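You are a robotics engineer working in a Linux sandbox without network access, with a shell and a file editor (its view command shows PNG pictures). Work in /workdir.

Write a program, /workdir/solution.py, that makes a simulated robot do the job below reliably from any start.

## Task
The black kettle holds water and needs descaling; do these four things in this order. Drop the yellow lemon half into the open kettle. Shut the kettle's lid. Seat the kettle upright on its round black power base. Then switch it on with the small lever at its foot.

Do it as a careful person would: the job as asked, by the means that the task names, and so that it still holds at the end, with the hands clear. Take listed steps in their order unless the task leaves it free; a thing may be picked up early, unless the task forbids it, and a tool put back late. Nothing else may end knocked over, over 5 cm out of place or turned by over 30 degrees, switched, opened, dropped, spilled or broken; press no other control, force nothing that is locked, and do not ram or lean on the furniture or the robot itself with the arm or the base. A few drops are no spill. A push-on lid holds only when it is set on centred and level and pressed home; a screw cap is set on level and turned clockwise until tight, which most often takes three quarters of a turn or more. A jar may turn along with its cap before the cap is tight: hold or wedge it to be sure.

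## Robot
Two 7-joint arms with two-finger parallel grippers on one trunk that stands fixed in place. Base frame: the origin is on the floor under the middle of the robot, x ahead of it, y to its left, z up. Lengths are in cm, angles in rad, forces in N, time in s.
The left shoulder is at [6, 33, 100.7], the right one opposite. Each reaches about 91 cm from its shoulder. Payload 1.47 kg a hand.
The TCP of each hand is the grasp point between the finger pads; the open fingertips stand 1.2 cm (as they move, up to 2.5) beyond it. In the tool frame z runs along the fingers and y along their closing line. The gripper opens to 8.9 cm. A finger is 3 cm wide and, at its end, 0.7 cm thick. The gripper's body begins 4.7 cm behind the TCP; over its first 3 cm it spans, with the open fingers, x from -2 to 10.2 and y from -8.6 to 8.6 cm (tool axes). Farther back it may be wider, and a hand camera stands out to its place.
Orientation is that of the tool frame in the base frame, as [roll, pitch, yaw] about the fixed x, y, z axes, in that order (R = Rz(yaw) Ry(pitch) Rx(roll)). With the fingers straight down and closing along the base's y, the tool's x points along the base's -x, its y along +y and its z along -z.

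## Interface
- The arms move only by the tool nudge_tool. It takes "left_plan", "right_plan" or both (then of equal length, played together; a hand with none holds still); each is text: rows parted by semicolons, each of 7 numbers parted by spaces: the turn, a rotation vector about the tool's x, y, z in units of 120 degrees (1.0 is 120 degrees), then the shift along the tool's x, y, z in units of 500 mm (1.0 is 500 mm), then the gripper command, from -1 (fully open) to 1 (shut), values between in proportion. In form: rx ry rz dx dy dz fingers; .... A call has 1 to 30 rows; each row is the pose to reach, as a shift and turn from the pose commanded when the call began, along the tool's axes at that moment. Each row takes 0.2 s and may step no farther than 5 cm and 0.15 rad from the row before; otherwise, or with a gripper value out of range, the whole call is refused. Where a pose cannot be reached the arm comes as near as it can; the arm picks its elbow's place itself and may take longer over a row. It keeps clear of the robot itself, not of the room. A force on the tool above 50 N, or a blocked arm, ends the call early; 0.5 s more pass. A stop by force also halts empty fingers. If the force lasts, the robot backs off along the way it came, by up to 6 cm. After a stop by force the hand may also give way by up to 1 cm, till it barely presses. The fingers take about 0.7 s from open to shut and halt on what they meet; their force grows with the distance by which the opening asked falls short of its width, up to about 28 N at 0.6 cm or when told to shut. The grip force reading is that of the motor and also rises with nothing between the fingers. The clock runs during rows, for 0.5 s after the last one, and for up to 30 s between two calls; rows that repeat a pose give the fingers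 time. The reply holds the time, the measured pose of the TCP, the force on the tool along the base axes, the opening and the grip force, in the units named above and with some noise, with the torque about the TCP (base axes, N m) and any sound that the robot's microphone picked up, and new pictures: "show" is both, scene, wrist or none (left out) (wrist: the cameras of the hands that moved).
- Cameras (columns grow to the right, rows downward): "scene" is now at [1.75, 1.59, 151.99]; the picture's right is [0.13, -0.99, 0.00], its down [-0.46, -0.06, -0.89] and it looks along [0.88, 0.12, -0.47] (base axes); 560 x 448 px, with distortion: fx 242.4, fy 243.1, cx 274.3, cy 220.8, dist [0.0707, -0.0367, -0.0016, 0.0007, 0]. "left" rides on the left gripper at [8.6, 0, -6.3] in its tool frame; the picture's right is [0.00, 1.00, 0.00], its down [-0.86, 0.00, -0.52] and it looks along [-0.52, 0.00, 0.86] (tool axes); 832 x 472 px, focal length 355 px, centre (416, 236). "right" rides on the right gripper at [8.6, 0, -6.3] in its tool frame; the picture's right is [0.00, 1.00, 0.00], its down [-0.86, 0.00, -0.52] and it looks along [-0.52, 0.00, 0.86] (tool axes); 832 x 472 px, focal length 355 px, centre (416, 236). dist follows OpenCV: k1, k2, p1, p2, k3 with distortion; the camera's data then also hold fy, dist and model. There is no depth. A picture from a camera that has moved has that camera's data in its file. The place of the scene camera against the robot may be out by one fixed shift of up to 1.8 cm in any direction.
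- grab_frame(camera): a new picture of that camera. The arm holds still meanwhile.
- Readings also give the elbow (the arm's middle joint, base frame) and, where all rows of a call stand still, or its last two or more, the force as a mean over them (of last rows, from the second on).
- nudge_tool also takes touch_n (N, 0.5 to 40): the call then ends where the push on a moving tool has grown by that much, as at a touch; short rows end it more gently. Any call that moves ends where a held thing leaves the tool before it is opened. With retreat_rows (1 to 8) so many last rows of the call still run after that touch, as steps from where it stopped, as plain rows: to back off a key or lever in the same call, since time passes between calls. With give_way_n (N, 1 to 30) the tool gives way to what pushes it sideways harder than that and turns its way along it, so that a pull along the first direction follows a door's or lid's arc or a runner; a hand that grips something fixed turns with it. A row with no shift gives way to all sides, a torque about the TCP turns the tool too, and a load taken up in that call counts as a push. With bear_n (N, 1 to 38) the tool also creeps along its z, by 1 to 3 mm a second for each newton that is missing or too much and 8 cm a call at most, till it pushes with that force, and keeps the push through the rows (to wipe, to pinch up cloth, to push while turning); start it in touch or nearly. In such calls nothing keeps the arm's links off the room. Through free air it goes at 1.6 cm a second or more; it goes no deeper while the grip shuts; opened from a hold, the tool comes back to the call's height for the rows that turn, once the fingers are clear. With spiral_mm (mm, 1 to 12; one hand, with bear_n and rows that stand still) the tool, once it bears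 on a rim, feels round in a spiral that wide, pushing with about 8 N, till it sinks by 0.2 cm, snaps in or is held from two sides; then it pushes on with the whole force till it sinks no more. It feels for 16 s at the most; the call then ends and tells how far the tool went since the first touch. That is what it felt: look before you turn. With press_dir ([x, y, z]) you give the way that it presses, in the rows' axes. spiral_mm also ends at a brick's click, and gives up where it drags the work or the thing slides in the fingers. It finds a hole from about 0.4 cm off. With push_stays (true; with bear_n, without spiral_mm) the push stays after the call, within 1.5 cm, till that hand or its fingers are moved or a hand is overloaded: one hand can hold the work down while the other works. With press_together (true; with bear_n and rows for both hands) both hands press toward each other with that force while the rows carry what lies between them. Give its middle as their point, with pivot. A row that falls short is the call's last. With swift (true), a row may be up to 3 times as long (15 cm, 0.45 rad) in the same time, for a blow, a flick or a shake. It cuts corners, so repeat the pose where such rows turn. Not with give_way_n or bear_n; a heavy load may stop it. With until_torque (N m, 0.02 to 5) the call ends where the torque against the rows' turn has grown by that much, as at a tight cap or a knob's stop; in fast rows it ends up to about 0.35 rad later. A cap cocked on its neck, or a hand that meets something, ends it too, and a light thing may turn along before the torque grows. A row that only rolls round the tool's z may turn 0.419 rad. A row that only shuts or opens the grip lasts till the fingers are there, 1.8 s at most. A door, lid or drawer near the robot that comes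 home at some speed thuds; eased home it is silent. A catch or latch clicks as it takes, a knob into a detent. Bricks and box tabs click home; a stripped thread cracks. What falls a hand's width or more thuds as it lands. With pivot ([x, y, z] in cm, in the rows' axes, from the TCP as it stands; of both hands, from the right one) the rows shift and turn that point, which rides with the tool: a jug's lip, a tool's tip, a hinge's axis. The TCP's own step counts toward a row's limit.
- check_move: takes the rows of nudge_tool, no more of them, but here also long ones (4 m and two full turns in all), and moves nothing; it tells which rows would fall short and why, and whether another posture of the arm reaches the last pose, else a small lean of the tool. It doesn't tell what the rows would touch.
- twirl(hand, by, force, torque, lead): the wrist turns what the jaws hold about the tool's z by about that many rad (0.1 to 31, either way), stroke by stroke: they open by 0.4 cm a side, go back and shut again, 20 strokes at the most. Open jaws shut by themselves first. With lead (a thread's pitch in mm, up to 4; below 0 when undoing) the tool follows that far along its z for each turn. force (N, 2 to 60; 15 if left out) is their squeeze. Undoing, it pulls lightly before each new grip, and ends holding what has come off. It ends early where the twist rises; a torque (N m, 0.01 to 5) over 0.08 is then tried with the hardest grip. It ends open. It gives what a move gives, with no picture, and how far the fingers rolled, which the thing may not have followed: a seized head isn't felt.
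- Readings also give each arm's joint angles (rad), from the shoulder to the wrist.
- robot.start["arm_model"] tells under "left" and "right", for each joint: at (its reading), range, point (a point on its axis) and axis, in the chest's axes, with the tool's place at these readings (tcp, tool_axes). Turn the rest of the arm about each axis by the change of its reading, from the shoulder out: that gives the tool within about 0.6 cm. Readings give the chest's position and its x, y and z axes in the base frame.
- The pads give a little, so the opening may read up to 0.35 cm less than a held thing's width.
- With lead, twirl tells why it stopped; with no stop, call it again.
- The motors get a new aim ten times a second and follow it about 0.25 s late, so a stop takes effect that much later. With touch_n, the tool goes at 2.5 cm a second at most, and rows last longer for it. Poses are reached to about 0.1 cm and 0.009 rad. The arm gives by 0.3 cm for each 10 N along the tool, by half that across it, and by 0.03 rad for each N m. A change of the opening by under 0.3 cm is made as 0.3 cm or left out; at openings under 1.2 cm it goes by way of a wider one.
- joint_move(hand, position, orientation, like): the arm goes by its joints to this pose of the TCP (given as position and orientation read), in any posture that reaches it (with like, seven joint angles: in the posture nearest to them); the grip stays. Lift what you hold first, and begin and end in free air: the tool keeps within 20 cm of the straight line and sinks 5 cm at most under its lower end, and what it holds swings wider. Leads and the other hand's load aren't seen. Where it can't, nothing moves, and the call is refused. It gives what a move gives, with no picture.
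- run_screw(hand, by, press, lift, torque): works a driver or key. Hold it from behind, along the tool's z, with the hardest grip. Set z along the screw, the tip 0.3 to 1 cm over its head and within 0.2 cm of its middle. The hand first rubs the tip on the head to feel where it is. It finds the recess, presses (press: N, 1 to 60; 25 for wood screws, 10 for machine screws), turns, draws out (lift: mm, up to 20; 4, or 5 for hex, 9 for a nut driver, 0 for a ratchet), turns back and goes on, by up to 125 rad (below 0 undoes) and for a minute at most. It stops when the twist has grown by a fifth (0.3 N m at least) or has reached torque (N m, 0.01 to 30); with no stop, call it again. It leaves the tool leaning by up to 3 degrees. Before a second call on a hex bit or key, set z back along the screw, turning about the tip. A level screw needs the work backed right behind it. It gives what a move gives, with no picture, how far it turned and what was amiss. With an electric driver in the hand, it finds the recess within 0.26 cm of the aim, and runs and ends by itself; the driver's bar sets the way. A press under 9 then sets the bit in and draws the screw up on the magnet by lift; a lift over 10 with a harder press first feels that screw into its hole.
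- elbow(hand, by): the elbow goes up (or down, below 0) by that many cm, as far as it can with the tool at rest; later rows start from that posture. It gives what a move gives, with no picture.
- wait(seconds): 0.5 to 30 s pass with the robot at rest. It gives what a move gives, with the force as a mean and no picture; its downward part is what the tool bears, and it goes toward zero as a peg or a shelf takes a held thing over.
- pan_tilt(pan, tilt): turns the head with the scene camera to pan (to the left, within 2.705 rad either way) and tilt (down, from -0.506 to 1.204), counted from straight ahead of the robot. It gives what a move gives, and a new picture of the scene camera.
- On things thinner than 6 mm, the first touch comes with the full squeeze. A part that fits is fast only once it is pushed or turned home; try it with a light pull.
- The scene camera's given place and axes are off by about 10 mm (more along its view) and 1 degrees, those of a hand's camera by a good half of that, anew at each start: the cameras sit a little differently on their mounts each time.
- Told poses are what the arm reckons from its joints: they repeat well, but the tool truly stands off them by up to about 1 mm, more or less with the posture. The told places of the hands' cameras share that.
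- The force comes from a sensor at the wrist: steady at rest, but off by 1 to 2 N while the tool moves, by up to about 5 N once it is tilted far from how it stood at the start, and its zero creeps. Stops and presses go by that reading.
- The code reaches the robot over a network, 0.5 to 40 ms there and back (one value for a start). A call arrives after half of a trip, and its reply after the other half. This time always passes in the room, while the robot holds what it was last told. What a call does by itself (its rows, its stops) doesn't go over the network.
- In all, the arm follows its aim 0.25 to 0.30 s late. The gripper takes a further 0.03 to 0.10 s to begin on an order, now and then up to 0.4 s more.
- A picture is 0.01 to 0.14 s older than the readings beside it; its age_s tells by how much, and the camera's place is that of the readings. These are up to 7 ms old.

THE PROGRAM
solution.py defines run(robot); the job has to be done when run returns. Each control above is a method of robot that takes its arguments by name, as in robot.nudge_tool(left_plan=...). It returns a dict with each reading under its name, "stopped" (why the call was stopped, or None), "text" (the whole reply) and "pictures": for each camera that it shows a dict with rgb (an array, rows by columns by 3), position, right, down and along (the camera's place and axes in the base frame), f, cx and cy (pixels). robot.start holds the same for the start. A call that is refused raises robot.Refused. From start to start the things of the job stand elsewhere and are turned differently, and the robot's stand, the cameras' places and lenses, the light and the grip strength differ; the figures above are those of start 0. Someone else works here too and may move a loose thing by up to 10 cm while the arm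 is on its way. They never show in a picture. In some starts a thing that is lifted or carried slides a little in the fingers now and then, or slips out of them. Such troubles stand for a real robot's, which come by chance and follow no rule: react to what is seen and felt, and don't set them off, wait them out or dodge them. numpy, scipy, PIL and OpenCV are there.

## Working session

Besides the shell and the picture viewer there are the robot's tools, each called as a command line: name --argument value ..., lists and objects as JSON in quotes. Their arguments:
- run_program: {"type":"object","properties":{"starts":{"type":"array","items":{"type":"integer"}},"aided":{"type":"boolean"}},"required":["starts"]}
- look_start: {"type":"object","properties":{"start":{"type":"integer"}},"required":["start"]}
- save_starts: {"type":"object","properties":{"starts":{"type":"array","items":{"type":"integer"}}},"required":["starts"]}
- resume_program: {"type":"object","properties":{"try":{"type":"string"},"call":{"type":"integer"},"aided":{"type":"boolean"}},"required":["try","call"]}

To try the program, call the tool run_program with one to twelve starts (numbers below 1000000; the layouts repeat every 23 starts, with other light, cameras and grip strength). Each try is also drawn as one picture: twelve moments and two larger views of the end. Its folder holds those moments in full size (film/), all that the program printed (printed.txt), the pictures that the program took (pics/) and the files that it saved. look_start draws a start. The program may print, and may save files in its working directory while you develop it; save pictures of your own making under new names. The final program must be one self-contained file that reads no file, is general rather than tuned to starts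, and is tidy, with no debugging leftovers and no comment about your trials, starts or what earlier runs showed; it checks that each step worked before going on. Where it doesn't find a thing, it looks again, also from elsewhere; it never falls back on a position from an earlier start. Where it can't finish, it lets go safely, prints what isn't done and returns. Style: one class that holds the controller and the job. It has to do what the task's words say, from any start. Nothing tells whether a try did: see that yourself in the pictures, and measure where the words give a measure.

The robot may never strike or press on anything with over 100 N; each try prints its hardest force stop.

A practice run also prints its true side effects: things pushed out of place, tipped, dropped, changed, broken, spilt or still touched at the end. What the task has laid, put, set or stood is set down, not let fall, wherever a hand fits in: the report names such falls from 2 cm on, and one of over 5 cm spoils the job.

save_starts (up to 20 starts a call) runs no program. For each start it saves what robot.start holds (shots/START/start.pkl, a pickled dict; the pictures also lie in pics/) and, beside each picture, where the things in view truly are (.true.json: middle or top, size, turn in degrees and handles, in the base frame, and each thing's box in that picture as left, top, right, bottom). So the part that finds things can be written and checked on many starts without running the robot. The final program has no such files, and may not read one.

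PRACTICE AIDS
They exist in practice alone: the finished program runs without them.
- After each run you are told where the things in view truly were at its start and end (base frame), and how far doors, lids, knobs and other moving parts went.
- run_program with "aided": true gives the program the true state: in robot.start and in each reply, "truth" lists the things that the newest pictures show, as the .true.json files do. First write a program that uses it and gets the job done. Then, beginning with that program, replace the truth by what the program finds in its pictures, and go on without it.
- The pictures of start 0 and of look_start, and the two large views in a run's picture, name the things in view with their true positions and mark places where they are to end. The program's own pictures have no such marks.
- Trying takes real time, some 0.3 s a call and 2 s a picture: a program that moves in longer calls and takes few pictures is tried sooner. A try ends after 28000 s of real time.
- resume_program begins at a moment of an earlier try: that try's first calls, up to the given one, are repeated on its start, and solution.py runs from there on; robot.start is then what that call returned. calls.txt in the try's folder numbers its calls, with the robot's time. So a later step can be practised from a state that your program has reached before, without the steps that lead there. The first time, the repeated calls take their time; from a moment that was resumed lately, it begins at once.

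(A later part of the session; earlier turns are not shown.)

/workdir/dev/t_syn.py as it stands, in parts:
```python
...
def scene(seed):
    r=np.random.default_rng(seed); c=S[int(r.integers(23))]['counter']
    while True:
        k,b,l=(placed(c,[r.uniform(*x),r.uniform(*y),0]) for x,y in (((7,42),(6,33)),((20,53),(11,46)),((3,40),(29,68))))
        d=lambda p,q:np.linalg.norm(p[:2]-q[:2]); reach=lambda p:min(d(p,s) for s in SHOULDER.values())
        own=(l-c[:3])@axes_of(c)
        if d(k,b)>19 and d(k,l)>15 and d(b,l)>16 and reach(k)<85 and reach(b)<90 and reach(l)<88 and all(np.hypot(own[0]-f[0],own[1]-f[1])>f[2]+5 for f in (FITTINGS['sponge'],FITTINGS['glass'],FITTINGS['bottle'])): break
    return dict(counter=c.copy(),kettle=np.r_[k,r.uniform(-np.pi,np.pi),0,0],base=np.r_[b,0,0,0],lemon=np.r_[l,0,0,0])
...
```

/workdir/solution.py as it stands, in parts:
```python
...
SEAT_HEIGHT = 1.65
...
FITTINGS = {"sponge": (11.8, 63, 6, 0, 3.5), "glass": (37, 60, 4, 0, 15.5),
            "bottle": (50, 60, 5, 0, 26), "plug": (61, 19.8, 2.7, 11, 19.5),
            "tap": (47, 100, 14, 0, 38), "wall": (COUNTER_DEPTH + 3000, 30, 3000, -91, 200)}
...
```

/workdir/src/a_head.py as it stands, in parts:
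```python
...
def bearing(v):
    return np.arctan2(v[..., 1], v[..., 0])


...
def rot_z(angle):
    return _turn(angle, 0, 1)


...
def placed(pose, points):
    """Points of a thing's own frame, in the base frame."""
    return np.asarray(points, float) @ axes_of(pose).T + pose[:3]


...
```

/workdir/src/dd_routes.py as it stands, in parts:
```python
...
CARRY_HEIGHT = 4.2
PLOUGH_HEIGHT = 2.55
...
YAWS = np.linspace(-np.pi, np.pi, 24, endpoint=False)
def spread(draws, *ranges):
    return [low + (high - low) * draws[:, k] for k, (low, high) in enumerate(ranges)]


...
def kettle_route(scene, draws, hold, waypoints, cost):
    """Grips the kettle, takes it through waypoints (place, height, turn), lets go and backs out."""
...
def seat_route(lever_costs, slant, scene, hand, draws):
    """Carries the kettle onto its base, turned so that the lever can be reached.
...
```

```bash
cd /workdir; ls; wc -l src/*; cat dev/mk.sh; grep -n "def seat_route" -A 90 src/dd_routes.py
```

```text
dev
pics
runs
shots
solution.py
src
src_v1
src_v2
src_v3
src_v4
src_v5
start0
  104 src/a_head.py
  155 src/b_arm.py
   67 src/c_things.py
  174 src/d_see.py
  194 src/dd_routes.py
  144 src/e0_job_core.py
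  274 src/e_job_see.py
  160 src/f_job_plan.py
  304 src/g_job_steps.py
 1576 total
#!/bin/sh
# usage: mk.sh [extra files]; builds solution.py from src (plus development extras)
cd /workdir && cat src/a_head.py src/b_arm.py src/c_things.py src/d_see.py src/dd_routes.py src/e0_job_core.py src/e_job_see.py src/f_job_plan.py src/g_job_steps.py "$@" > solution.py && python3 -c "exec(open('solution.py').read())" && wc -l solution.py
136:def seat_route(lever_costs, slant, scene, hand, draws):
137-    """Carries the kettle onto its base, turned so that the lever can be reached.
138-
139-    Given a slant from the line to the plug, it comes in that way just over the rim and swings to
140-    both sides, to plough the cord out of the dish.
141-    """
142-    kettle, base = scene["kettle"], scene["base"][:3]
143-    turn, swing, left, right = spread(draws[:, 3:], (-2.6, 2.6), (-0.6, 0.6), (0, 3), (0, 3))
144-    cost = np.interp(kettle[3] + turn, YAWS, lever_costs, period=2 * np.pi) + 0.2 * np.abs(turn)
145-    if slant is None:
146-        share = max(1 - 18 / np.linalg.norm(base[:2] - kettle[:2]), 0)
147-        waypoints = [(kettle[:3] + share * (base - kettle[:3]), CARRY_HEIGHT, share * turn),
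148-                     (base, CARRY_HEIGHT, turn)]
149-    else:
150-        toward = rot_z(bearing(placed(scene["counter"], FITTINGS["plug"][:2] + (0,)) - base))
151-        entry = -13 * rot_z(slant + swing)[..., 0]
152-        furrow = [base + at @ toward.T for at in (
153-            entry, entry / 2, 0 * entry, vectors(0, left, 0), vectors(0, -right, 0), 0 * entry)]
154-        waypoints = [(furrow[0], CARRY_HEIGHT, turn), *((at, PLOUGH_HEIGHT, turn) for at in furrow)]
155-        cost = cost + 3 * swing ** 2 + 6 - left - right
156-    return kettle_route(scene, draws, handle_hold, waypoints + [(base, SEAT_HEIGHT, turn)], cost)
157-
158-
159-def shift_route(hold, scene, hand, draws):
160-    """Moves the kettle on the counter to where the hands reach it and its handle is handy."""
161-    kettle = scene["kettle"]
162-    turn, x, y = spread(draws[:, 3:], (-2.6, 2.6), (-22, 10), (-20, 20))
163-    goal = np.r_[kettle[:2], COUNTER_TOP] + vectors(x, y, 0) @ rot_z(-bearing(kettle))
164-    cost = (awkwardness(scene, goal, kettle[3] + turn) + 0.04 * np.hypot(x, y)
165-            + 3 * (hold is not handle_hold) + 2 * shortfall(inside_counter(scene, goal), 7.5, 10)
166-            + 2 * shortfall(np.linalg.norm(goal - scene["base"][:3], axis=1), 19, 23))
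167-    height = kettle[2] - COUNTER_TOP + SHIFT_HEIGHT if hold is handle_hold else 0.0
168-    return kettle_route(scene, draws, hold, [(goal, height, turn), (goal, 0.0, turn)], cost)
169-
170-
171-def awkwardness(scene, place, yaw):
172-    """How badly a kettle stands for the hands that are nearest to the base and to the lemon."""
173-    carrier, dropper = (min(SHOULDER.values(), key=lambda at: np.linalg.norm(thing[:3] - at))
174-                        for thing in (scene["base"], scene.get("lemon", scene["base"])))
175-    near, far = (np.linalg.norm(place - at, axis=-1) for at in (carrier, dropper))
176-    return (5 * np.abs(wrap(yaw - bearing(carrier - place) - 1.0))
177-            + 0.3 * np.maximum(np.abs(near - 62) - 6, 0) + 0.3 * np.maximum(far - 76, 0))
178-
179-
180-def steps_of(stops):
181-    """Tool poses, gaps and touch marks in small steps along stops, and the step of each stop."""
182-    steps, marks = [stops[0]], [0]
183-    for a, b in zip(stops, stops[1:]):
184-        turn = rotvec(np.swapaxes(a.axes, 1, 2) @ b.axes)
185-        length = np.linalg.norm(b.point - a.point, axis=1) / 5 + np.linalg.norm(turn, axis=1) / 0.3
186-        count = int(np.clip(length.max(), 1, 14)) + 1
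187-        for share in np.arange(1, count + 1) / count:
188-            steps.append(Stop(a.point + share * (b.point - a.point), a.axes @ rot(share * turn),
189-                              b.gap, b.touch or a.touch and share < 1))
190-        marks.append(len(steps) - 1)
191-    points, axes, gaps, touch = zip(*steps)
192-    return np.stack(points, 1), np.stack(axes, 1), np.array(gaps), np.array(touch), marks
193-
194-
```

```bash
cd /workdir; grep -n "def seat_route" -A 70 src_v5/dd_routes.py; diff -r src src_v5 | head -300
```

```text
136:def seat_route(lever_costs, heading, scene, hand, draws):
137-    """Carries the kettle onto its base, turned so that the lever can be reached.
138-
139-    Given a heading, it comes in that way just over the rim, to plough the cord out of the dish.
140-    """
141-    kettle, base = scene["kettle"], scene["base"]
142-    turn, swing = spread(draws[:, 3:], (-2.6, 2.6), (-0.6, 0.6))
143-    cost = np.interp(kettle[3] + turn, YAWS, lever_costs, period=2 * np.pi) + 0.2 * np.abs(turn)
144-    if heading is None:
145-        share = max(1 - 18 / np.linalg.norm(base[:2] - kettle[:2]), 0)
146-        waypoints = [(kettle + share * (base - kettle), CARRY_HEIGHT, share * turn),
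147-                     (base, CARRY_HEIGHT, turn)]
148-    else:
149-        entry = base[:3] - 13 * rot_z(heading + swing)[..., 0]
150-        waypoints = [(entry, CARRY_HEIGHT, turn), (entry, PLOUGH_HEIGHT, turn),
151-                     ((entry + base[:3]) / 2, PLOUGH_HEIGHT, turn), (base, PLOUGH_HEIGHT, turn)]
152-        cost = cost + 3 * swing ** 2
153-    return kettle_route(scene, draws, handle_hold, waypoints + [(base, SEAT_HEIGHT, turn)], cost)
154-
155-
156-def shift_route(hold, scene, hand, draws):
157-    """Moves the kettle on the counter to where both hands reach it and its handle is handy."""
158-    kettle = scene["kettle"]
159-    turn, x, y = spread(draws[:, 3:], (-2.6, 2.6), (-22, 10), (-20, 20))
160-    goal = np.r_[kettle[:2], COUNTER_TOP] + vectors(x, y, 0) @ rot_z(-bearing(kettle))
161-    cost = (awkwardness(scene, goal, kettle[3] + turn) + 0.04 * np.hypot(x, y)
162-            + 3 * (hold is not handle_hold) + 2 * shortfall(inside_counter(scene, goal), 7.5, 10)
163-            + 2 * shortfall(np.linalg.norm(goal - scene["base"][:3], axis=1), 19, 23))
164-    height = kettle[2] - COUNTER_TOP + SHIFT_HEIGHT if hold is handle_hold else 0.0
165-    return kettle_route(scene, draws, hold, [(goal, height, turn), (goal, 0.0, turn)], cost)
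166-
167-
168-def awkwardness(scene, place, yaw):
169-    """How badly a kettle stands for the hand that is nearest to the base."""
170-    base = scene["base"][:3]
171-    carrier, other = sorted(SHOULDER.values(), key=lambda at: np.linalg.norm(base - at))
172-    near, far = (np.linalg.norm(place - at, axis=-1) for at in (carrier, other))
173-    return (5 * np.abs(wrap(yaw - bearing(carrier - place) - 1.0))
174-            + 0.3 * np.maximum(np.abs(near - 62) - 6, 0) + 0.3 * np.maximum(far - 76, 0))
175-
176-
177-def steps_of(stops):
178-    """Tool poses, gaps and touch marks in small steps along stops, and the step of each stop."""
179-    steps, marks = [stops[0]], [0]
180-    for a, b in zip(stops, stops[1:]):
181-        turn = rotvec(np.swapaxes(a.axes, 1, 2) @ b.axes)
182-        length = np.linalg.norm(b.point - a.point, axis=1) / 5 + np.linalg.norm(turn, axis=1) / 0.3
183-        count = int(np.clip(length.max(), 1, 14)) + 1
184-        for share in np.arange(1, count + 1) / count:
185-            steps.append(Stop(a.point + share * (b.point - a.point), a.axes @ rot(share * turn),
186-                              b.gap, b.touch or a.touch and share < 1))
187-        marks.append(len(steps) - 1)
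188-    points, axes, gaps, touch = zip(*steps)
189-    return np.stack(points, 1), np.stack(axes, 1), np.array(gaps), np.array(touch), marks
190-
191-
diff -r src/a_head.py src_v5/a_head.py
11c11
< from itertools import product
---
> from itertools import cycle, product
diff -r src/b_arm.py src_v5/b_arm.py
98,104d97
< def droop(hand, joints):
<     """How far the elbow swings out below the hand; the arm will not keep to such a posture."""
<     elbow, wrist, tool = np.moveaxis(chain(hand, joints)[0][..., 2::2, :] - SHOULDER[hand], -2, 0)
<     swivel = np.arccos((unit(np.cross(wrist, elbow)) * unit(np.cross(wrist, UP))).sum(-1))
<     return np.maximum(np.minimum(swivel - 0.8, (tool[..., 2] - elbow[..., 2] + 3) / 15), 0)
< 
< 
diff -r src/c_things.py src_v5/c_things.py
14d13
< FOOT = lathe([(7.6, 0.0)])
diff -r src/dd_routes.py src_v5/dd_routes.py
136c136
< def seat_route(lever_costs, slant, scene, hand, draws):
---
> def seat_route(lever_costs, heading, scene, hand, draws):
139,140c139
<     Given a slant from the line to the plug, it comes in that way just over the rim and swings to
<     both sides, to plough the cord out of the dish.
---
>     Given a heading, it comes in that way just over the rim, to plough the cord out of the dish.
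142,143c141,142
<     kettle, base = scene["kettle"], scene["base"][:3]
<     turn, swing, left, right = spread(draws[:, 3:], (-2.6, 2.6), (-0.6, 0.6), (0, 3), (0, 3))
---
>     kettle, base = scene["kettle"], scene["base"]
>     turn, swing = spread(draws[:, 3:], (-2.6, 2.6), (-0.6, 0.6))
145c144
<     if slant is None:
---
>     if heading is None:
147c146
<         waypoints = [(kettle[:3] + share * (base - kettle[:3]), CARRY_HEIGHT, share * turn),
---
>         waypoints = [(kettle + share * (base - kettle), CARRY_HEIGHT, share * turn),
150,155c149,152
<         toward = rot_z(bearing(placed(scene["counter"], FITTINGS["plug"][:2] + (0,)) - base))
<         entry = -13 * rot_z(slant + swing)[..., 0]
<         furrow = [base + at @ toward.T for at in (
<             entry, entry / 2, 0 * entry, vectors(0, left, 0), vectors(0, -right, 0), 0 * entry)]
<         waypoints = [(furrow[0], CARRY_HEIGHT, turn), *((at, PLOUGH_HEIGHT, turn) for at in furrow)]
<         cost = cost + 3 * swing ** 2 + 6 - left - right
---
>         entry = base[:3] - 13 * rot_z(heading + swing)[..., 0]
>         waypoints = [(entry, CARRY_HEIGHT, turn), (entry, PLOUGH_HEIGHT, turn),
>                      ((entry + base[:3]) / 2, PLOUGH_HEIGHT, turn), (base, PLOUGH_HEIGHT, turn)]
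>         cost = cost + 3 * swing ** 2
160c157
<     """Moves the kettle on the counter to where the hands reach it and its handle is handy."""
---
>     """Moves the kettle on the counter to where both hands reach it and its handle is handy."""
172,175c169,172
<     """How badly a kettle stands for the hands that are nearest to the base and to the lemon."""
<     carrier, dropper = (min(SHOULDER.values(), key=lambda at: np.linalg.norm(thing[:3] - at))
<                         for thing in (scene["base"], scene.get("lemon", scene["base"])))
<     near, far = (np.linalg.norm(place - at, axis=-1) for at in (carrier, dropper))
---
>     """How badly a kettle stands for the hand that is nearest to the base."""
>     base = scene["base"][:3]
>     carrier, other = sorted(SHOULDER.values(), key=lambda at: np.linalg.norm(base - at))
>     near, far = (np.linalg.norm(place - at, axis=-1) for at in (carrier, other))
diff -r src/e0_job_core.py src_v5/e0_job_core.py
23c23
<         self.idle = {hand: [] for hand in HANDS}
---
>         self.unloaded = np.zeros(3)
30c30
<         self.slants = [0.0, 1.1, -1.1, 0.0]
---
>         self.slants = cycle((0.0, 1.1, -1.1))
57,67d56
<     def tare(self, hand):
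<         """Notes where a hand points in free air, and what its force sensor reads meanwhile."""
<         self.idle[hand].append(np.r_[self.tool(hand)[1][:, 2], self.force(hand)])
< 
<     def push(self, hand):
<         """The force on a hand, less what its sensor reads in free air when it points that way."""
<         last = self.idle[hand][-1]
<         ways, forces = np.hsplit(self.idle[hand] - last, 2)
<         slope = np.linalg.solve(ways.T @ ways + 0.03 * np.eye(3), ways.T @ forces)
<         return self.force(hand) - last[3:] - (self.tool(hand)[1][:, 2] - last[:3]) @ slope
< 
139d127
<                 self.tare(hand)
diff -r src/f_job_plan.py src_v5/f_job_plan.py
69,70c69
<                 + 0.12 * np.linalg.norm(path[:, 0] - self.rest[hand], axis=1)
<                 + 8 * droop(hand, path[:, 0]))
---
>                 + 0.12 * np.linalg.norm(path[:, 0] - self.rest[hand], axis=1))
115c114
<     def seating_plan(self, slant=None):
---
>     def seating_plan(self, heading=None):
124c123
<         return self.best_plan(partial(seat_route, costs, slant))
---
>         return self.best_plan(partial(seat_route, costs, heading))
126,127c125,135
<     def way_cost(self, hand, ways):
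<         """Rates ways through postures; one may stay as close to things as it begins."""
---
>     def legs(self, hand, goal):
>         """Postures a short leg apart on the clearest of many ways to a goal, each by one corner."""
>         start, other = self.joints(hand), self.joints(OTHER[hand])
>         middle = (start + goal) / 2
>         reach, rise = self.random.random((2, 200, 1))
>         detours = rise * (RAISED - middle) + self.random.normal(0, 0.4, (200, 7))
>         corners = np.clip(middle + reach ** 2 * detours, LOWEST + 0.2, HIGHEST - 0.2)
>         corners[:, [1, 3]] = np.maximum(corners[:, [1, 3]], [-0.7, 0.7])
>         shares = np.linspace(0, 1, 13)[:, None]
>         ways = np.concatenate([start + shares * (corners[:, None] - start),
>                                corners[:, None] + shares[1:] * (goal - corners[:, None])], 1)
129c137
<         rooms = self.rooms(hand, balls, frames_of(self.poses), self.joints(OTHER[hand]))
---
>         rooms = self.rooms(hand, balls, frames_of(self.poses), other)
132,134c140,141
<                 + 8 * (np.maximum(1 - room / 7, 0) ** 2).mean(1) + 30 * droop(hand, ways).mean(1)
<                 + 20 * np.maximum(np.minimum(room[:, 0], 2.0) - room.min(1), 0)
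<                 + FORBIDDEN * (room.min(1) < np.minimum(room[:, 0], 1.0) - 0.5))
---
>                 + 8 * (np.maximum(1 - room / 7, 0) ** 2).mean(1)
>                 + 20 * np.maximum(2 - room.min(1), 0))
138,154c145,147
<         return cost
< 
<     def legs(self, hand, goal):
<         """Postures a short leg apart on the clearest of many ways to a goal, each by one corner."""
<         start, shares = self.joints(hand), np.linspace(0, 1, 13)[:, None]
<         middle = (start + goal) / 2
<         reach, rise = self.random.random((2, 200, 1))
<         detours = rise * (RAISED - middle) + self.random.normal(0, 0.4, (200, 7))
<         corners = middle + reach ** 2 * detours
<         for scatter in (0.3, 0.2, 0.1, 0.0):
<             corners = np.clip(corners, LOWEST + 0.2, HIGHEST - 0.2)
<             corners[:, [1, 3]] = np.maximum(corners[:, [1, 3]], [-0.7, 0.7])
<             cost = self.way_cost(hand, np.concatenate(
<                 [start + shares * (corners[:, None] - start),
<                  corners[:, None] + shares[1:] * (goal - corners[:, None])], 1))
<             best = corners[np.argsort(cost)[:4]]
<             corners = np.vstack([best, self.random.normal(np.repeat(best, 20, 0), scatter)])
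---
>         best = cost.argmin()
>         if room[best].min() < min(room[best, 0], 1.0) - 0.5:
>             return []
156c149
<         for a, b in ((start, best[0]), (best[0], goal)):
---
>         for a, b in ((start, corners[best]), (corners[best], goal)):
159c152
<         return legs if cost.min() < FORBIDDEN else []
---
>         return legs
diff -r src/g_job_steps.py src_v5/g_job_steps.py
94a95,98
>     def push(self, hand):
>         """The force on the hand that is at the kettle, less what it read while it was free."""
>         return self.force(hand) - self.tool(hand)[1] @ self.unloaded
> 
135c139
<         self.tare(hand)
---
>         self.unloaded = self.force(hand) @ self.tool(hand)[1]
234,236c238
<         """Whether the kettle is over its base with all of its foot down in the dish."""
<         heights = placed(self.poses["kettle"], FOOT)[:, 2] - COUNTER_TOP - SEAT_HEIGHT
<         return self.apart("kettle", "base") < 1.5 and np.abs(heights).max() < 0.45
---
>         return self.apart("kettle", "base") < 1.1 and np.hypot(*self.poses["kettle"][4:]) < 0.04
239,240c241,242
<         self.switched_on, slant = False, None
<         # A kettle that stands in the dish and yet does not sit may have the cord under it.
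---
>         self.switched_on, heading = False, None
>         # A kettle that stands in the dish and yet does not sit has the cord under it.
242,245c244,246
<             if not self.slants:
<                 raise Setback("the kettle will not sit down in the dish")
<             slant = self.slants.pop(0)
<         plan = self.seating_plan(slant)
---
>             plug = placed(self.poses["counter"], FITTINGS["plug"][:2] + (0,))
>             heading = bearing(plug - self.poses["base"][:3]) + next(self.slants)
>         plan = self.seating_plan(heading)
```

```bash
cd /workdir; python3 - <<'EOF'
p='src/dd_routes.py'
s=open(p).read()
a=s.index('def seat_route'); b=s.index('def shift_route')
new='''def seat_route(lever_costs, slant, scene, hand, draws):
    """Carries the kettle onto its base, turned so that the lever can be reached.

    Given a slant from the line to the plug, it comes in that way just over the rim, to plough the
    cord out of the dish.
    """
    kettle, base = scene["kettle"], scene["base"][:3]
    turn, swing = spread(draws[:, 3:], (-2.6, 2.6), (-0.6, 0.6))
    cost = np.interp(kettle[3] + turn, YAWS, lever_costs, period=2 * np.pi) + 0.2 * np.abs(turn)
    if slant is None:
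        share = max(1 - 18 / np.linalg.norm(base[:2] - kettle[:2]), 0)
        waypoints = [(kettle[:3] + share * (base - kettle[:3]), CARRY_HEIGHT, share * turn),
                     (base, CARRY_HEIGHT, turn)]
    else:
        heading = bearing(placed(scene["counter"], FITTINGS["plug"][:2] + (0,)) - base) + slant
        entry = base - 13 * rot_z(heading + swing)[..., 0]
        waypoints = [(entry, CARRY_HEIGHT, turn), (entry, PLOUGH_HEIGHT, turn),
                     ((entry + base) / 2, PLOUGH_HEIGHT, turn), (base, PLOUGH_HEIGHT, turn)]
        cost = cost + 3 * swing ** 2
    return kettle_route(scene, draws, handle_hold, waypoints + [(base, SEAT_HEIGHT, turn)], cost)


'''
open(p,'w').write(s[:a]+new+s[b:])
EOF
dev/mk.sh; awk 'length>100' solution.py; python3 -m pyflakes solution.py 2>/dev/null; cat src/a_head.py src/e0_job_core.py src/g_job_steps.py
```

```text
1575 solution.py
"""Descale a kettle: lemon in, lid shut, kettle on its base, lever down.

Lengths are in cm and angles in rad. The pose of a thing is (x, y, z, yaw, tilt about x, tilt
about y). A kettle's own x axis runs from the middle of its foot toward its handle. The counter's
own frame lies at its front right corner, x toward the wall and y toward the sink.
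"""
import math
from collections import namedtuple
from contextlib import suppress
from functools import partial
from itertools import product

import cv2
import numpy as np
from scipy import ndimage
from scipy.linalg import block_diag
from scipy.spatial.transform import Rotation

HANDS = ("left", "right")
OTHER = {"left": "right", "right": "left"}
UP = np.array([0.0, 0.0, 1.0])


def unit(v):
    v = np.asarray(v, float)
    return v / (np.linalg.norm(v, axis=-1, keepdims=True) + 1e-12)


def wrap(angle):
    return (angle + np.pi) % (2 * np.pi) - np.pi


def bearing(v):
    return np.arctan2(v[..., 1], v[..., 0])


def _turn(angle, i, j):
    angle = np.asarray(angle, float)
    m = np.zeros(angle.shape + (3, 3))
    m[..., i, i] = m[..., j, j] = np.cos(angle)
    m[..., j, i] = np.sin(angle)
    m[..., i, j] = -m[..., j, i]
    m[..., 3 - i - j, 3 - i - j] = 1.0
    return m


def rot_y(angle):
    return _turn(angle, 2, 0)


def rot_z(angle):
    return _turn(angle, 0, 1)


def rot(vector):
    return Rotation.from_rotvec(vector).as_matrix()


def rotvec(matrix):
    return Rotation.from_matrix(matrix).as_rotvec()


def axes_of(pose):
    return rot([pose[4], pose[5], 0.0]) @ rot_z(pose[3])


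def frames_of(scene):
    return {name: (pose[:3], axes_of(pose)) for name, pose in scene.items()}


def placed(pose, points):
    """Points of a thing's own frame, in the base frame."""
    return np.asarray(points, float) @ axes_of(pose).T + pose[:3]


def pose_of(origin, axes):
    """The pose of a thing that stands about upright."""
    tilt = np.cross(UP, axes[:, 2])
    tilt *= math.acos(min(axes[2, 2], 1.0)) / (np.linalg.norm(tilt) + 1e-12)
    return np.r_[origin, bearing((rot(-tilt) @ axes)[:, 0]), tilt[:2]]


def aim(azimuth, pitch, roll=0.0):
    """Tool axes with the fingers along the azimuth, pitched down; camera on top at roll 0."""
    level = np.array([[0.0, 0.0, 1.0], [0.0, -1.0, 0.0], [1.0, 0.0, 0.0]])
    return rot_z(azimuth) @ rot_y(pitch) @ level @ rot_z(roll)


def lathe(profile, centre=(0.0, 0.0), count=48):
    """Points of a body of revolution, from (radius, height) pairs."""
    a = np.linspace(0, 2 * np.pi, count, endpoint=False)
    return np.vstack([np.c_[centre[0] + r * np.cos(a), centre[1] + r * np.sin(a), np.full(count, z)]
                      for r, z in profile])


def ball(centre, radii):
    profile = [(math.cos(a), math.sin(a)) for a in np.linspace(-1.4, 1.4, 9)]
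    return lathe(profile, count=16) * radii + centre


def box(xs, ys, zs):
    return np.array([(x, y, z) for x in xs for y in ys for z in zs], float)


class Setback(Exception):
    """A step did not go as meant; it is begun anew."""


class Descaler:
    """Sees the kitchen, plans the arms' routes and does the job."""

    def __init__(self, robot):
        self.robot = robot
        self.state = dict(robot.start)
        self.asked = {hand: OPEN for hand in HANDS}
        self.rest = {hand: REST for hand in HANDS}
        self.sounds = ""
        self.random = np.random.default_rng(0)
        self.mounts = np.zeros(6 * len(CAMERAS))
        self.mount_trust = MOUNT_TRUST
        self.sights = {}
        self.fingers_seen = {hand: 0.42 for hand in HANDS}
        self.views = []
        self.poses = {}
        self.lid = "open"
        self.hold = None
        self.idle = {hand: [] for hand in HANDS}
        self.way_out = []
        self.lemon_way = None
        self.fell_over_mouth = False
        self.lemon_inside = False
        self.switched_on = False
        self.shifts = 0
        self.slants = [0.0, 1.1, -1.1, 0.0]

    # ---------------------------------------------------------------- moving

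    def call(self, control, **arguments):
        try:
            reply = getattr(self.robot, control)(**arguments)
        except self.robot.Refused as refusal:
            raise Setback(f"{control} was refused: {refusal}") from refusal
        self.state.update(reply)
        lines = reply["text"].splitlines()
        self.sounds += "".join(line for line in lines if line.startswith("heard"))
        return reply

    def tool(self, hand):
        return (np.array(self.state[hand + "_position"]),
                Rotation.from_euler("xyz", self.state[hand + "_orientation"]).as_matrix())

    def joints(self, hand):
        return np.array(self.state[hand + "_joint angles"])

    def gap(self, hand):
        return self.state[hand + "_finger_gap"]

    def force(self, hand):
        return np.array(self.state[hand + "_ft_force"])

    def tare(self, hand):
        """Notes where a hand points in free air, and what its force sensor reads meanwhile."""
        self.idle[hand].append(np.r_[self.tool(hand)[1][:, 2], self.force(hand)])

    def push(self, hand):
        """The force on a hand, less what its sensor reads in free air when it points that way."""
        last = self.idle[hand][-1]
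        ways, forces = np.hsplit(self.idle[hand] - last, 2)
        slope = np.linalg.solve(ways.T @ ways + 0.03 * np.eye(3), ways.T @ forces)
        return self.force(hand) - last[3:] - (self.tool(hand)[1][:, 2] - last[:3]) @ slope

    def lemon_hand(self):
        """The hand that holds the lemon, if one does."""
        for hand in HANDS:
            if self.asked[hand] == LEMON_GRIP and self.gap(hand) > LEMON_GRIP + 0.15:
                return hand
        return None

    def rows(self, hand, turns, shifts, **options):
        """Plays turns and shifts in the tool's axes; returns why the arm was stopped, if it was."""
        fingers = np.full(len(turns), 1 - 2 * self.asked[hand] / OPEN)
        table = np.c_[turns / (2 * np.pi / 3), shifts / 50, fingers]
        text = "; ".join(" ".join(f"{value:.5f}" for value in row) for row in table)
        return self.call("nudge_tool", **{hand + "_plan": text}, **options)["stopped"]

    def grip(self, hand, gap):
        if gap != self.asked[hand] or abs(gap - self.gap(hand)) > 0.5:
            self.asked[hand] = gap
            self.rows(hand, np.zeros((3, 3)), np.zeros((3, 3)))

    def remaining(self, hand, point, axes):
        """The turn and the shift, in the tool's axes, that take it to a pose."""
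        here, frame = self.tool(hand)
        return rotvec(frame.T @ axes), (point - here) @ frame

    def move(self, hand, point, axes, pace=3.0, **options):
        """Takes the tool through free air along a straight line, at about pace cm a row."""
        for attempt in range(8):
            turn, shift = self.remaining(hand, point, axes)
            miss = max(np.linalg.norm(shift), 30 * np.linalg.norm(turn))
            if miss < 0.25 + 0.15 * attempt:
                return
            part = min(1.0, 27 * pace / miss)
            count = math.ceil(part * miss / pace) + 1
            shares = part * (1 - np.cos(np.pi * np.r_[1:count + 1, count] / count))[:, None] / 2
            stopped = self.rows(hand, shares * turn, shares * shift, **options)
            if stopped or np.linalg.norm(self.force(hand)) > 24:
                raise Setback(stopped or f"the {hand} hand presses on something")
        raise Setback(f"the {hand} arm falls short")

    def feel(self, hand, point, axes, force, pace=0.5):
        """Takes the tool slowly toward a pose; tells whether it met something on the way."""
        for _ in range(2):
            turn, shift = self.remaining(hand, point, axes)
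            miss = max(np.linalg.norm(shift), 30 * np.linalg.norm(turn))
            if miss > 0.3:
                count = min(math.ceil(miss / pace), 29)
                shares = np.r_[1:count + 1, count][:, None] / count
                if self.rows(hand, shares * turn, shares * shift, touch_n=force):
                    return True
        return False

    def astray(self, hand, joints):
        """How far any part of an arm is from where a posture would put it."""
        there, here = (arm_balls(hand, each, OPEN) for each in (joints, self.joints(hand)))
        return np.linalg.norm(there - here, axis=1).max()

    def travel(self, hand, goal):
        """Takes an arm by its joints to a posture, round whatever is in the way."""
        for attempt in range(6):
            if self.astray(hand, goal) < 4 + attempt:
                return
            for joints in self.legs(hand, goal):
                point, axes = (each[6] for each in chain(hand, joints))
                angles = Rotation.from_matrix(axes).as_euler("xyz")
                try:
                    reply = self.call("joint_move", hand=hand, position=point.tolist(),
                                      orientation=angles.tolist(), like=joints.tolist())
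                except Setback:
                    break
                if reply["stopped"]:
                    raise Setback(reply["stopped"])
                self.tare(hand)
                if self.astray(hand, joints) > 6:
                    break
        if np.linalg.norm(self.tool(hand)[0] - chain(hand, goal)[0][6]) > 3:
            raise Setback(f"the {hand} arm finds no way")

    # ---------------------------------------------------------------- the job

    def route(self, plan):
        """A plan's route, for the things as they were last seen."""
        return plan.builder(self.poses, plan.hand, plan.draw)

    def stops(self, plan):
        return [(plan.hand, stop.point[0], stop.axes[0]) for stop in self.route(plan).stops]

    def approach(self, plan):
        """Brings the hand to a route's entry, watching the things; returns the route's stops."""
        if plan.cost >= FORBIDDEN:
            raise Setback("no hand finds a route")
        hand, route, before = plan.hand, self.route(plan), dict(self.poses)
        self.travel(OTHER[hand], self.rest[OTHER[hand]])
        if hand != self.lemon_hand():
            self.grip(hand, route.stops[1].gap)
        self.travel(hand, plan.joints)
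        for k in (0, 1):
            self.way_out = self.stops(plan)[:k]
            self.move(*self.stops(plan)[k])
            if self.look(route.thing):
                raise Setback(f"the {route.thing} is lost from sight")
            for name, pose in before.items():
                if differ(name, self.poses[name], pose):
                    raise Setback(f"the {name} has been moved")
        stops = self.stops(plan)
        self.move(*stops[1])
        self.way_out = [stops[1], stops[0]]
        return stops

    def back_out(self):
        while self.way_out:
            self.move(*self.way_out.pop(0))

    def short_of(self, hand, point, axes):
        return np.linalg.norm(self.remaining(hand, point, axes)[1])

    def take_lemon(self):
        plans = [(self.plan(take_route, hand), self.plan(drop_route, hand)) for hand in HANDS]
        take, drop = min(plans, key=lambda pair: pair[0].cost + pair[1].cost)
        if max(take.cost, drop.cost) >= FORBIDDEN:
            self.rearrange()
            return
        stops = self.approach(take)
        self.feel(*stops[2], force=6)
        self.grip(take.hand, LEMON_GRIP)
        self.lemon_way = take.joints, stops
        if not self.lemon_hand():
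            self.grip(take.hand, OPEN)
            raise Setback("the fingers missed the lemon")
        del self.poses["lemon"]
        self.fell_over_mouth = False
        self.way_out = stops[3:]
        self.back_out()

    def put_back_lemon(self):
        joints, stops = self.lemon_way
        self.travel(self.lemon_hand(), joints)
        self.way_out = [stops[1], stops[0]]
        self.move(*stops[1])
        self.feel(*stops[2], force=4)
        self.grip(stops[2][0], OPEN)

    def release_lemon(self, hand):
        plan = self.plan(drop_route, hand)
        if plan.cost >= FORBIDDEN:
            self.put_back_lemon()
            raise Setback(f"the {hand} hand does not reach the kettle's mouth")
        try:
            self.feel(*self.approach(plan)[2], force=5)
            if self.look("kettle") or self.short_of(*self.stops(plan)[2]) > 1.2:
                raise Setback("the lemon is not over the kettle's mouth")
            self.grip(hand, LEMON_FREE)
        finally:
            off_middle = np.linalg.norm(self.tool(hand)[0][:2] - self.poses["kettle"][:2])
            self.fell_over_mouth = not self.lemon_hand() and off_middle < 8
        self.call("wait", seconds=1.0)
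        self.look()
        self.lemon_inside = self.lemon_shows_inside()

    def drop_lemon(self):
        if self.lid != "open":
            raise Setback("the lid is not open")
        if not self.lemon_hand():
            if self.find("lemon") or not self.survey("lemon"):
                self.take_lemon()
            elif self.fell_over_mouth:
                self.lemon_inside = True
            else:
                raise Setback("the lemon is not to be seen")
        if self.lemon_hand():
            self.release_lemon(self.lemon_hand())

    def borne(self):
        """How much of the held kettle's weight the hand bears."""
        return -self.push(self.hold.hand)[2]

    def give_way(self, hand):
        """Follows the push on a hand in small steps until little of it is left."""
        for _ in range(8):
            push = self.push(hand) @ self.tool(hand)[1]
            if np.linalg.norm(push) > 2.8:
                self.rows(hand, np.zeros((2, 3)), np.tile(0.2 * unit(push), (2, 1)))

    def bring(self, origin, yaw, pace):
        """Moves the held kettle to a place, upright; stops if it meets something or slips."""
        axes = rot_z(yaw) @ self.hold.axes.T
        force = 7.5 + np.clip(KETTLE_WEIGHT - self.borne(), 0, KETTLE_WEIGHT)
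        self.move(self.hold.hand, origin - axes @ self.hold.offset, axes, pace, touch_n=force)
        self.follow_hand()

    def hover(self, origin, yaw, pace):
        """Brings the held kettle to a place; what it sags or slides is made up for first."""
        for attempt in range(6):
            kettle = self.poses["kettle"]
            try:
                self.bring(np.r_[kettle[:2], origin[2]], kettle[3], pace=0.8)
                self.bring(origin, yaw, pace)
            except Setback as setback:
                self.look()
                if attempt > 3 or "blocked" in str(setback) or self.borne() < KETTLE_WEIGHT / 2:
                    raise
                continue
            self.look()
            kettle = self.poses["kettle"]
            if abs(kettle[2] - origin[2]) + 8 * np.hypot(*kettle[4:]) < 0.7 or attempt > 1:
                break
        if origin[2] > COUNTER_TOP + 3 and self.borne() < KETTLE_WEIGHT - 3:
            raise Setback("the kettle has slipped in the fingers")

    def take_kettle(self, plan):
        hand, grasp = plan.hand, self.approach(plan)[2]
        opening = self.asked[hand]
        self.tare(hand)
        self.feel(*grasp, force=6)
        if self.short_of(*grasp) > 0.8:
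            raise Setback("the fingers ran into the kettle")
        self.grip(hand, 0.0)
        if not max(opening - 3.6, 0.2) < self.gap(hand) < opening - 1.5:
            self.let_go(plan)
            raise Setback("the fingers missed their hold on the kettle")
        self.note_hold(hand)

    def carry(self, plan):
        """Lifts or slides the kettle along a planned route and lets go of it at the end."""
        self.take_kettle(plan)
        try:
            path = [(origin[0], yaw[0]) for origin, yaw in self.route(plan).path]
            if aloft(path[0][0]):
                self.lift_along(plan, path)
            else:
                self.move(*self.stops(plan)[-3], pace=1.0, touch_n=12)
        finally:
            self.set_down(plan.hand)
            self.let_go(plan)

    def lift_along(self, plan, path):
        """Takes the held kettle through the air to just above its goal, watching the base."""
        first, before, lifted = self.hold, dict(self.poses), path[0]
        try:
            for k in range(len(path) - 1):
                self.hover(*path[k], pace=1.5)
                if np.linalg.norm(self.hold.offset - first.offset) > 4:
                    raise Setback("the kettle hangs askew in the fingers")
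                scene = dict(self.poses, kettle=before["kettle"])
                route = plan.builder(scene, plan.hand, plan.draw)
                path = [(origin[0], yaw[0]) for origin, yaw in route.path]
                if (differ("base", scene["base"], before["base"])
                        and self.hand_cost(plan.hand, route, scene)[0] >= FORBIDDEN):
                    raise Setback("the base has been moved")
            (above, _), (goal, yaw) = path[-2:]
            self.bring(goal + min(above[2] - goal[2], 1.3) * UP, yaw, pace=0.8)
        except Setback:
            self.take_back(*lifted, goal=path[-1][0])
            raise

    def take_back(self, origin, yaw, goal):
        """Returns a kettle whose way was cut short, so that it is not left on the base's edge."""
        self.look()
        for _ in range(3):
            kettle = self.poses["kettle"]
            at_an_end = min(np.linalg.norm(kettle[:2] - end[:2]) for end in (origin, goal)) < 1.2
            if at_an_end or self.gap(self.hold.hand) < 0.2:
                return
            with suppress(Setback):
                self.hover(np.r_[kettle[:2], origin[2]], kettle[3], pace=0.8)
                self.hover(origin, yaw, pace=1.5)

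    def set_down(self, hand):
        """Lowers the held kettle until the hand no longer bears it."""
        point, axes = self.tool(hand)
        if self.borne() > 6:
            self.feel(hand, point - 5 * UP, axes, force=self.borne() - 4, pace=0.15)
        self.give_way(hand)
        self.follow_hand()
        self.hold = None

    def let_go(self, plan):
        """Opens the fingers and draws them off the kettle without taking it along."""
        hand, gap = plan.hand, self.route(plan).stops[2].gap
        for opening in (gap, gap, OPEN, OPEN):
            self.grip(hand, opening)
            self.look()
            gate, entry, grasp = self.stops(plan)[:3]
            self.way_out = [entry, gate]
            self.feel(*grasp, force=4)
            self.give_way(hand)
            if not self.feel(*entry, force=4) and np.linalg.norm(self.push(hand)) < 3.5:
                return

    def rearrange(self):
        """Moves the kettle on the counter so that the hands get at it better."""
        self.shifts += 1
        if self.shifts > 7:
            raise Setback("no place for the kettle helps the hands")
        holds = [handle_hold]
        if self.apart("kettle", "base") > ON_BASE:
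            holds += [tow_hold, rim_hold] if self.lid == "open" else [tow_hold]
        self.carry(self.best_plan(*(partial(shift_route, hold) for hold in holds)))

    def shut_lid(self):
        # Only an open kettle can be taken by its rim, so it is put to rights first.
        plan = self.best_plan(lid_route)
        if max(plan.cost, self.seating_plan().cost) >= (7 if self.shifts < 3 else FORBIDDEN):
            self.rearrange()
            return
        stops = self.approach(plan)
        self.feel(*stops[2], force=8)
        self.way_out, self.lid = stops[3:], "shut"
        self.back_out()

    def seated(self):
        """Whether the kettle is over its base with all of its foot down in the dish."""
        heights = placed(self.poses["kettle"], FOOT)[:, 2] - COUNTER_TOP - SEAT_HEIGHT
        return self.apart("kettle", "base") < 1.5 and np.abs(heights).max() < 0.45

    def seat_kettle(self):
        self.switched_on, slant = False, None
        # A kettle that stands in the dish and yet does not sit may have the cord under it.
        if self.apart("kettle", "base") < 5:
            if not self.slants:
                raise Setback("the kettle will not sit down in the dish")
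            slant = self.slants.pop(0)
        plan = self.seating_plan(slant)
        if plan.cost < FORBIDDEN:
            self.carry(plan)
        else:
            self.rearrange()

    def switch_on(self):
        plan = self.best_plan(lever_route)
        if plan.cost >= FORBIDDEN:
            self.seat_kettle()
            return
        hand, point, axes = self.approach(plan)[2]
        self.sounds = ""
        self.feel(hand, point - 0.8 * UP, axes, force=5, pace=0.2)
        self.back_out()
        self.look()
        self.switched_on = self.lamp_glow() > 90 or "click" in self.sounds

    def undone(self):
        """The steps that are still to do, in their order, by what was last seen and heard."""
        steps = [("drop the lemon into the kettle", self.drop_lemon, self.lemon_inside),
                 ("shut the lid", self.shut_lid, self.lid == "shut"),
                 ("seat the kettle on its base", self.seat_kettle, self.seated()),
                 ("switch the kettle on", self.switch_on, self.switched_on)]
        return [(words, step) for words, step, done in steps if not done]

    def retire(self):
        """Lets go of what is still held and takes the arms away."""
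        try:
            self.back_out()
            if self.lemon_hand():
                self.put_back_lemon()
                self.back_out()
            for hand in HANDS:
                self.travel(hand, self.rest[hand])
        except Setback as setback:
            print(f"Setback: {setback}.")

    def run(self):
        """Takes stock and does the first step that is not done, until none is left."""
        for _ in range(20):
            try:
                self.back_out()
                missing = self.survey("kettle", "base", *{"counter"} - set(self.poses))
                if missing:
                    raise Setback(f"the {missing[0]} is not to be seen")
                if not self.undone():
                    print("Done.")
                    return
                words, step = self.undone()[0]
                print(f"Next: {words}.")
                step()
            except (Setback, ValueError) as setback:
                print(f"Setback: {setback}.")
        self.retire()
        print("Not done:", "; ".join(words for words, _ in self.undone()))


def run(robot):
    Descaler(robot).run()
```

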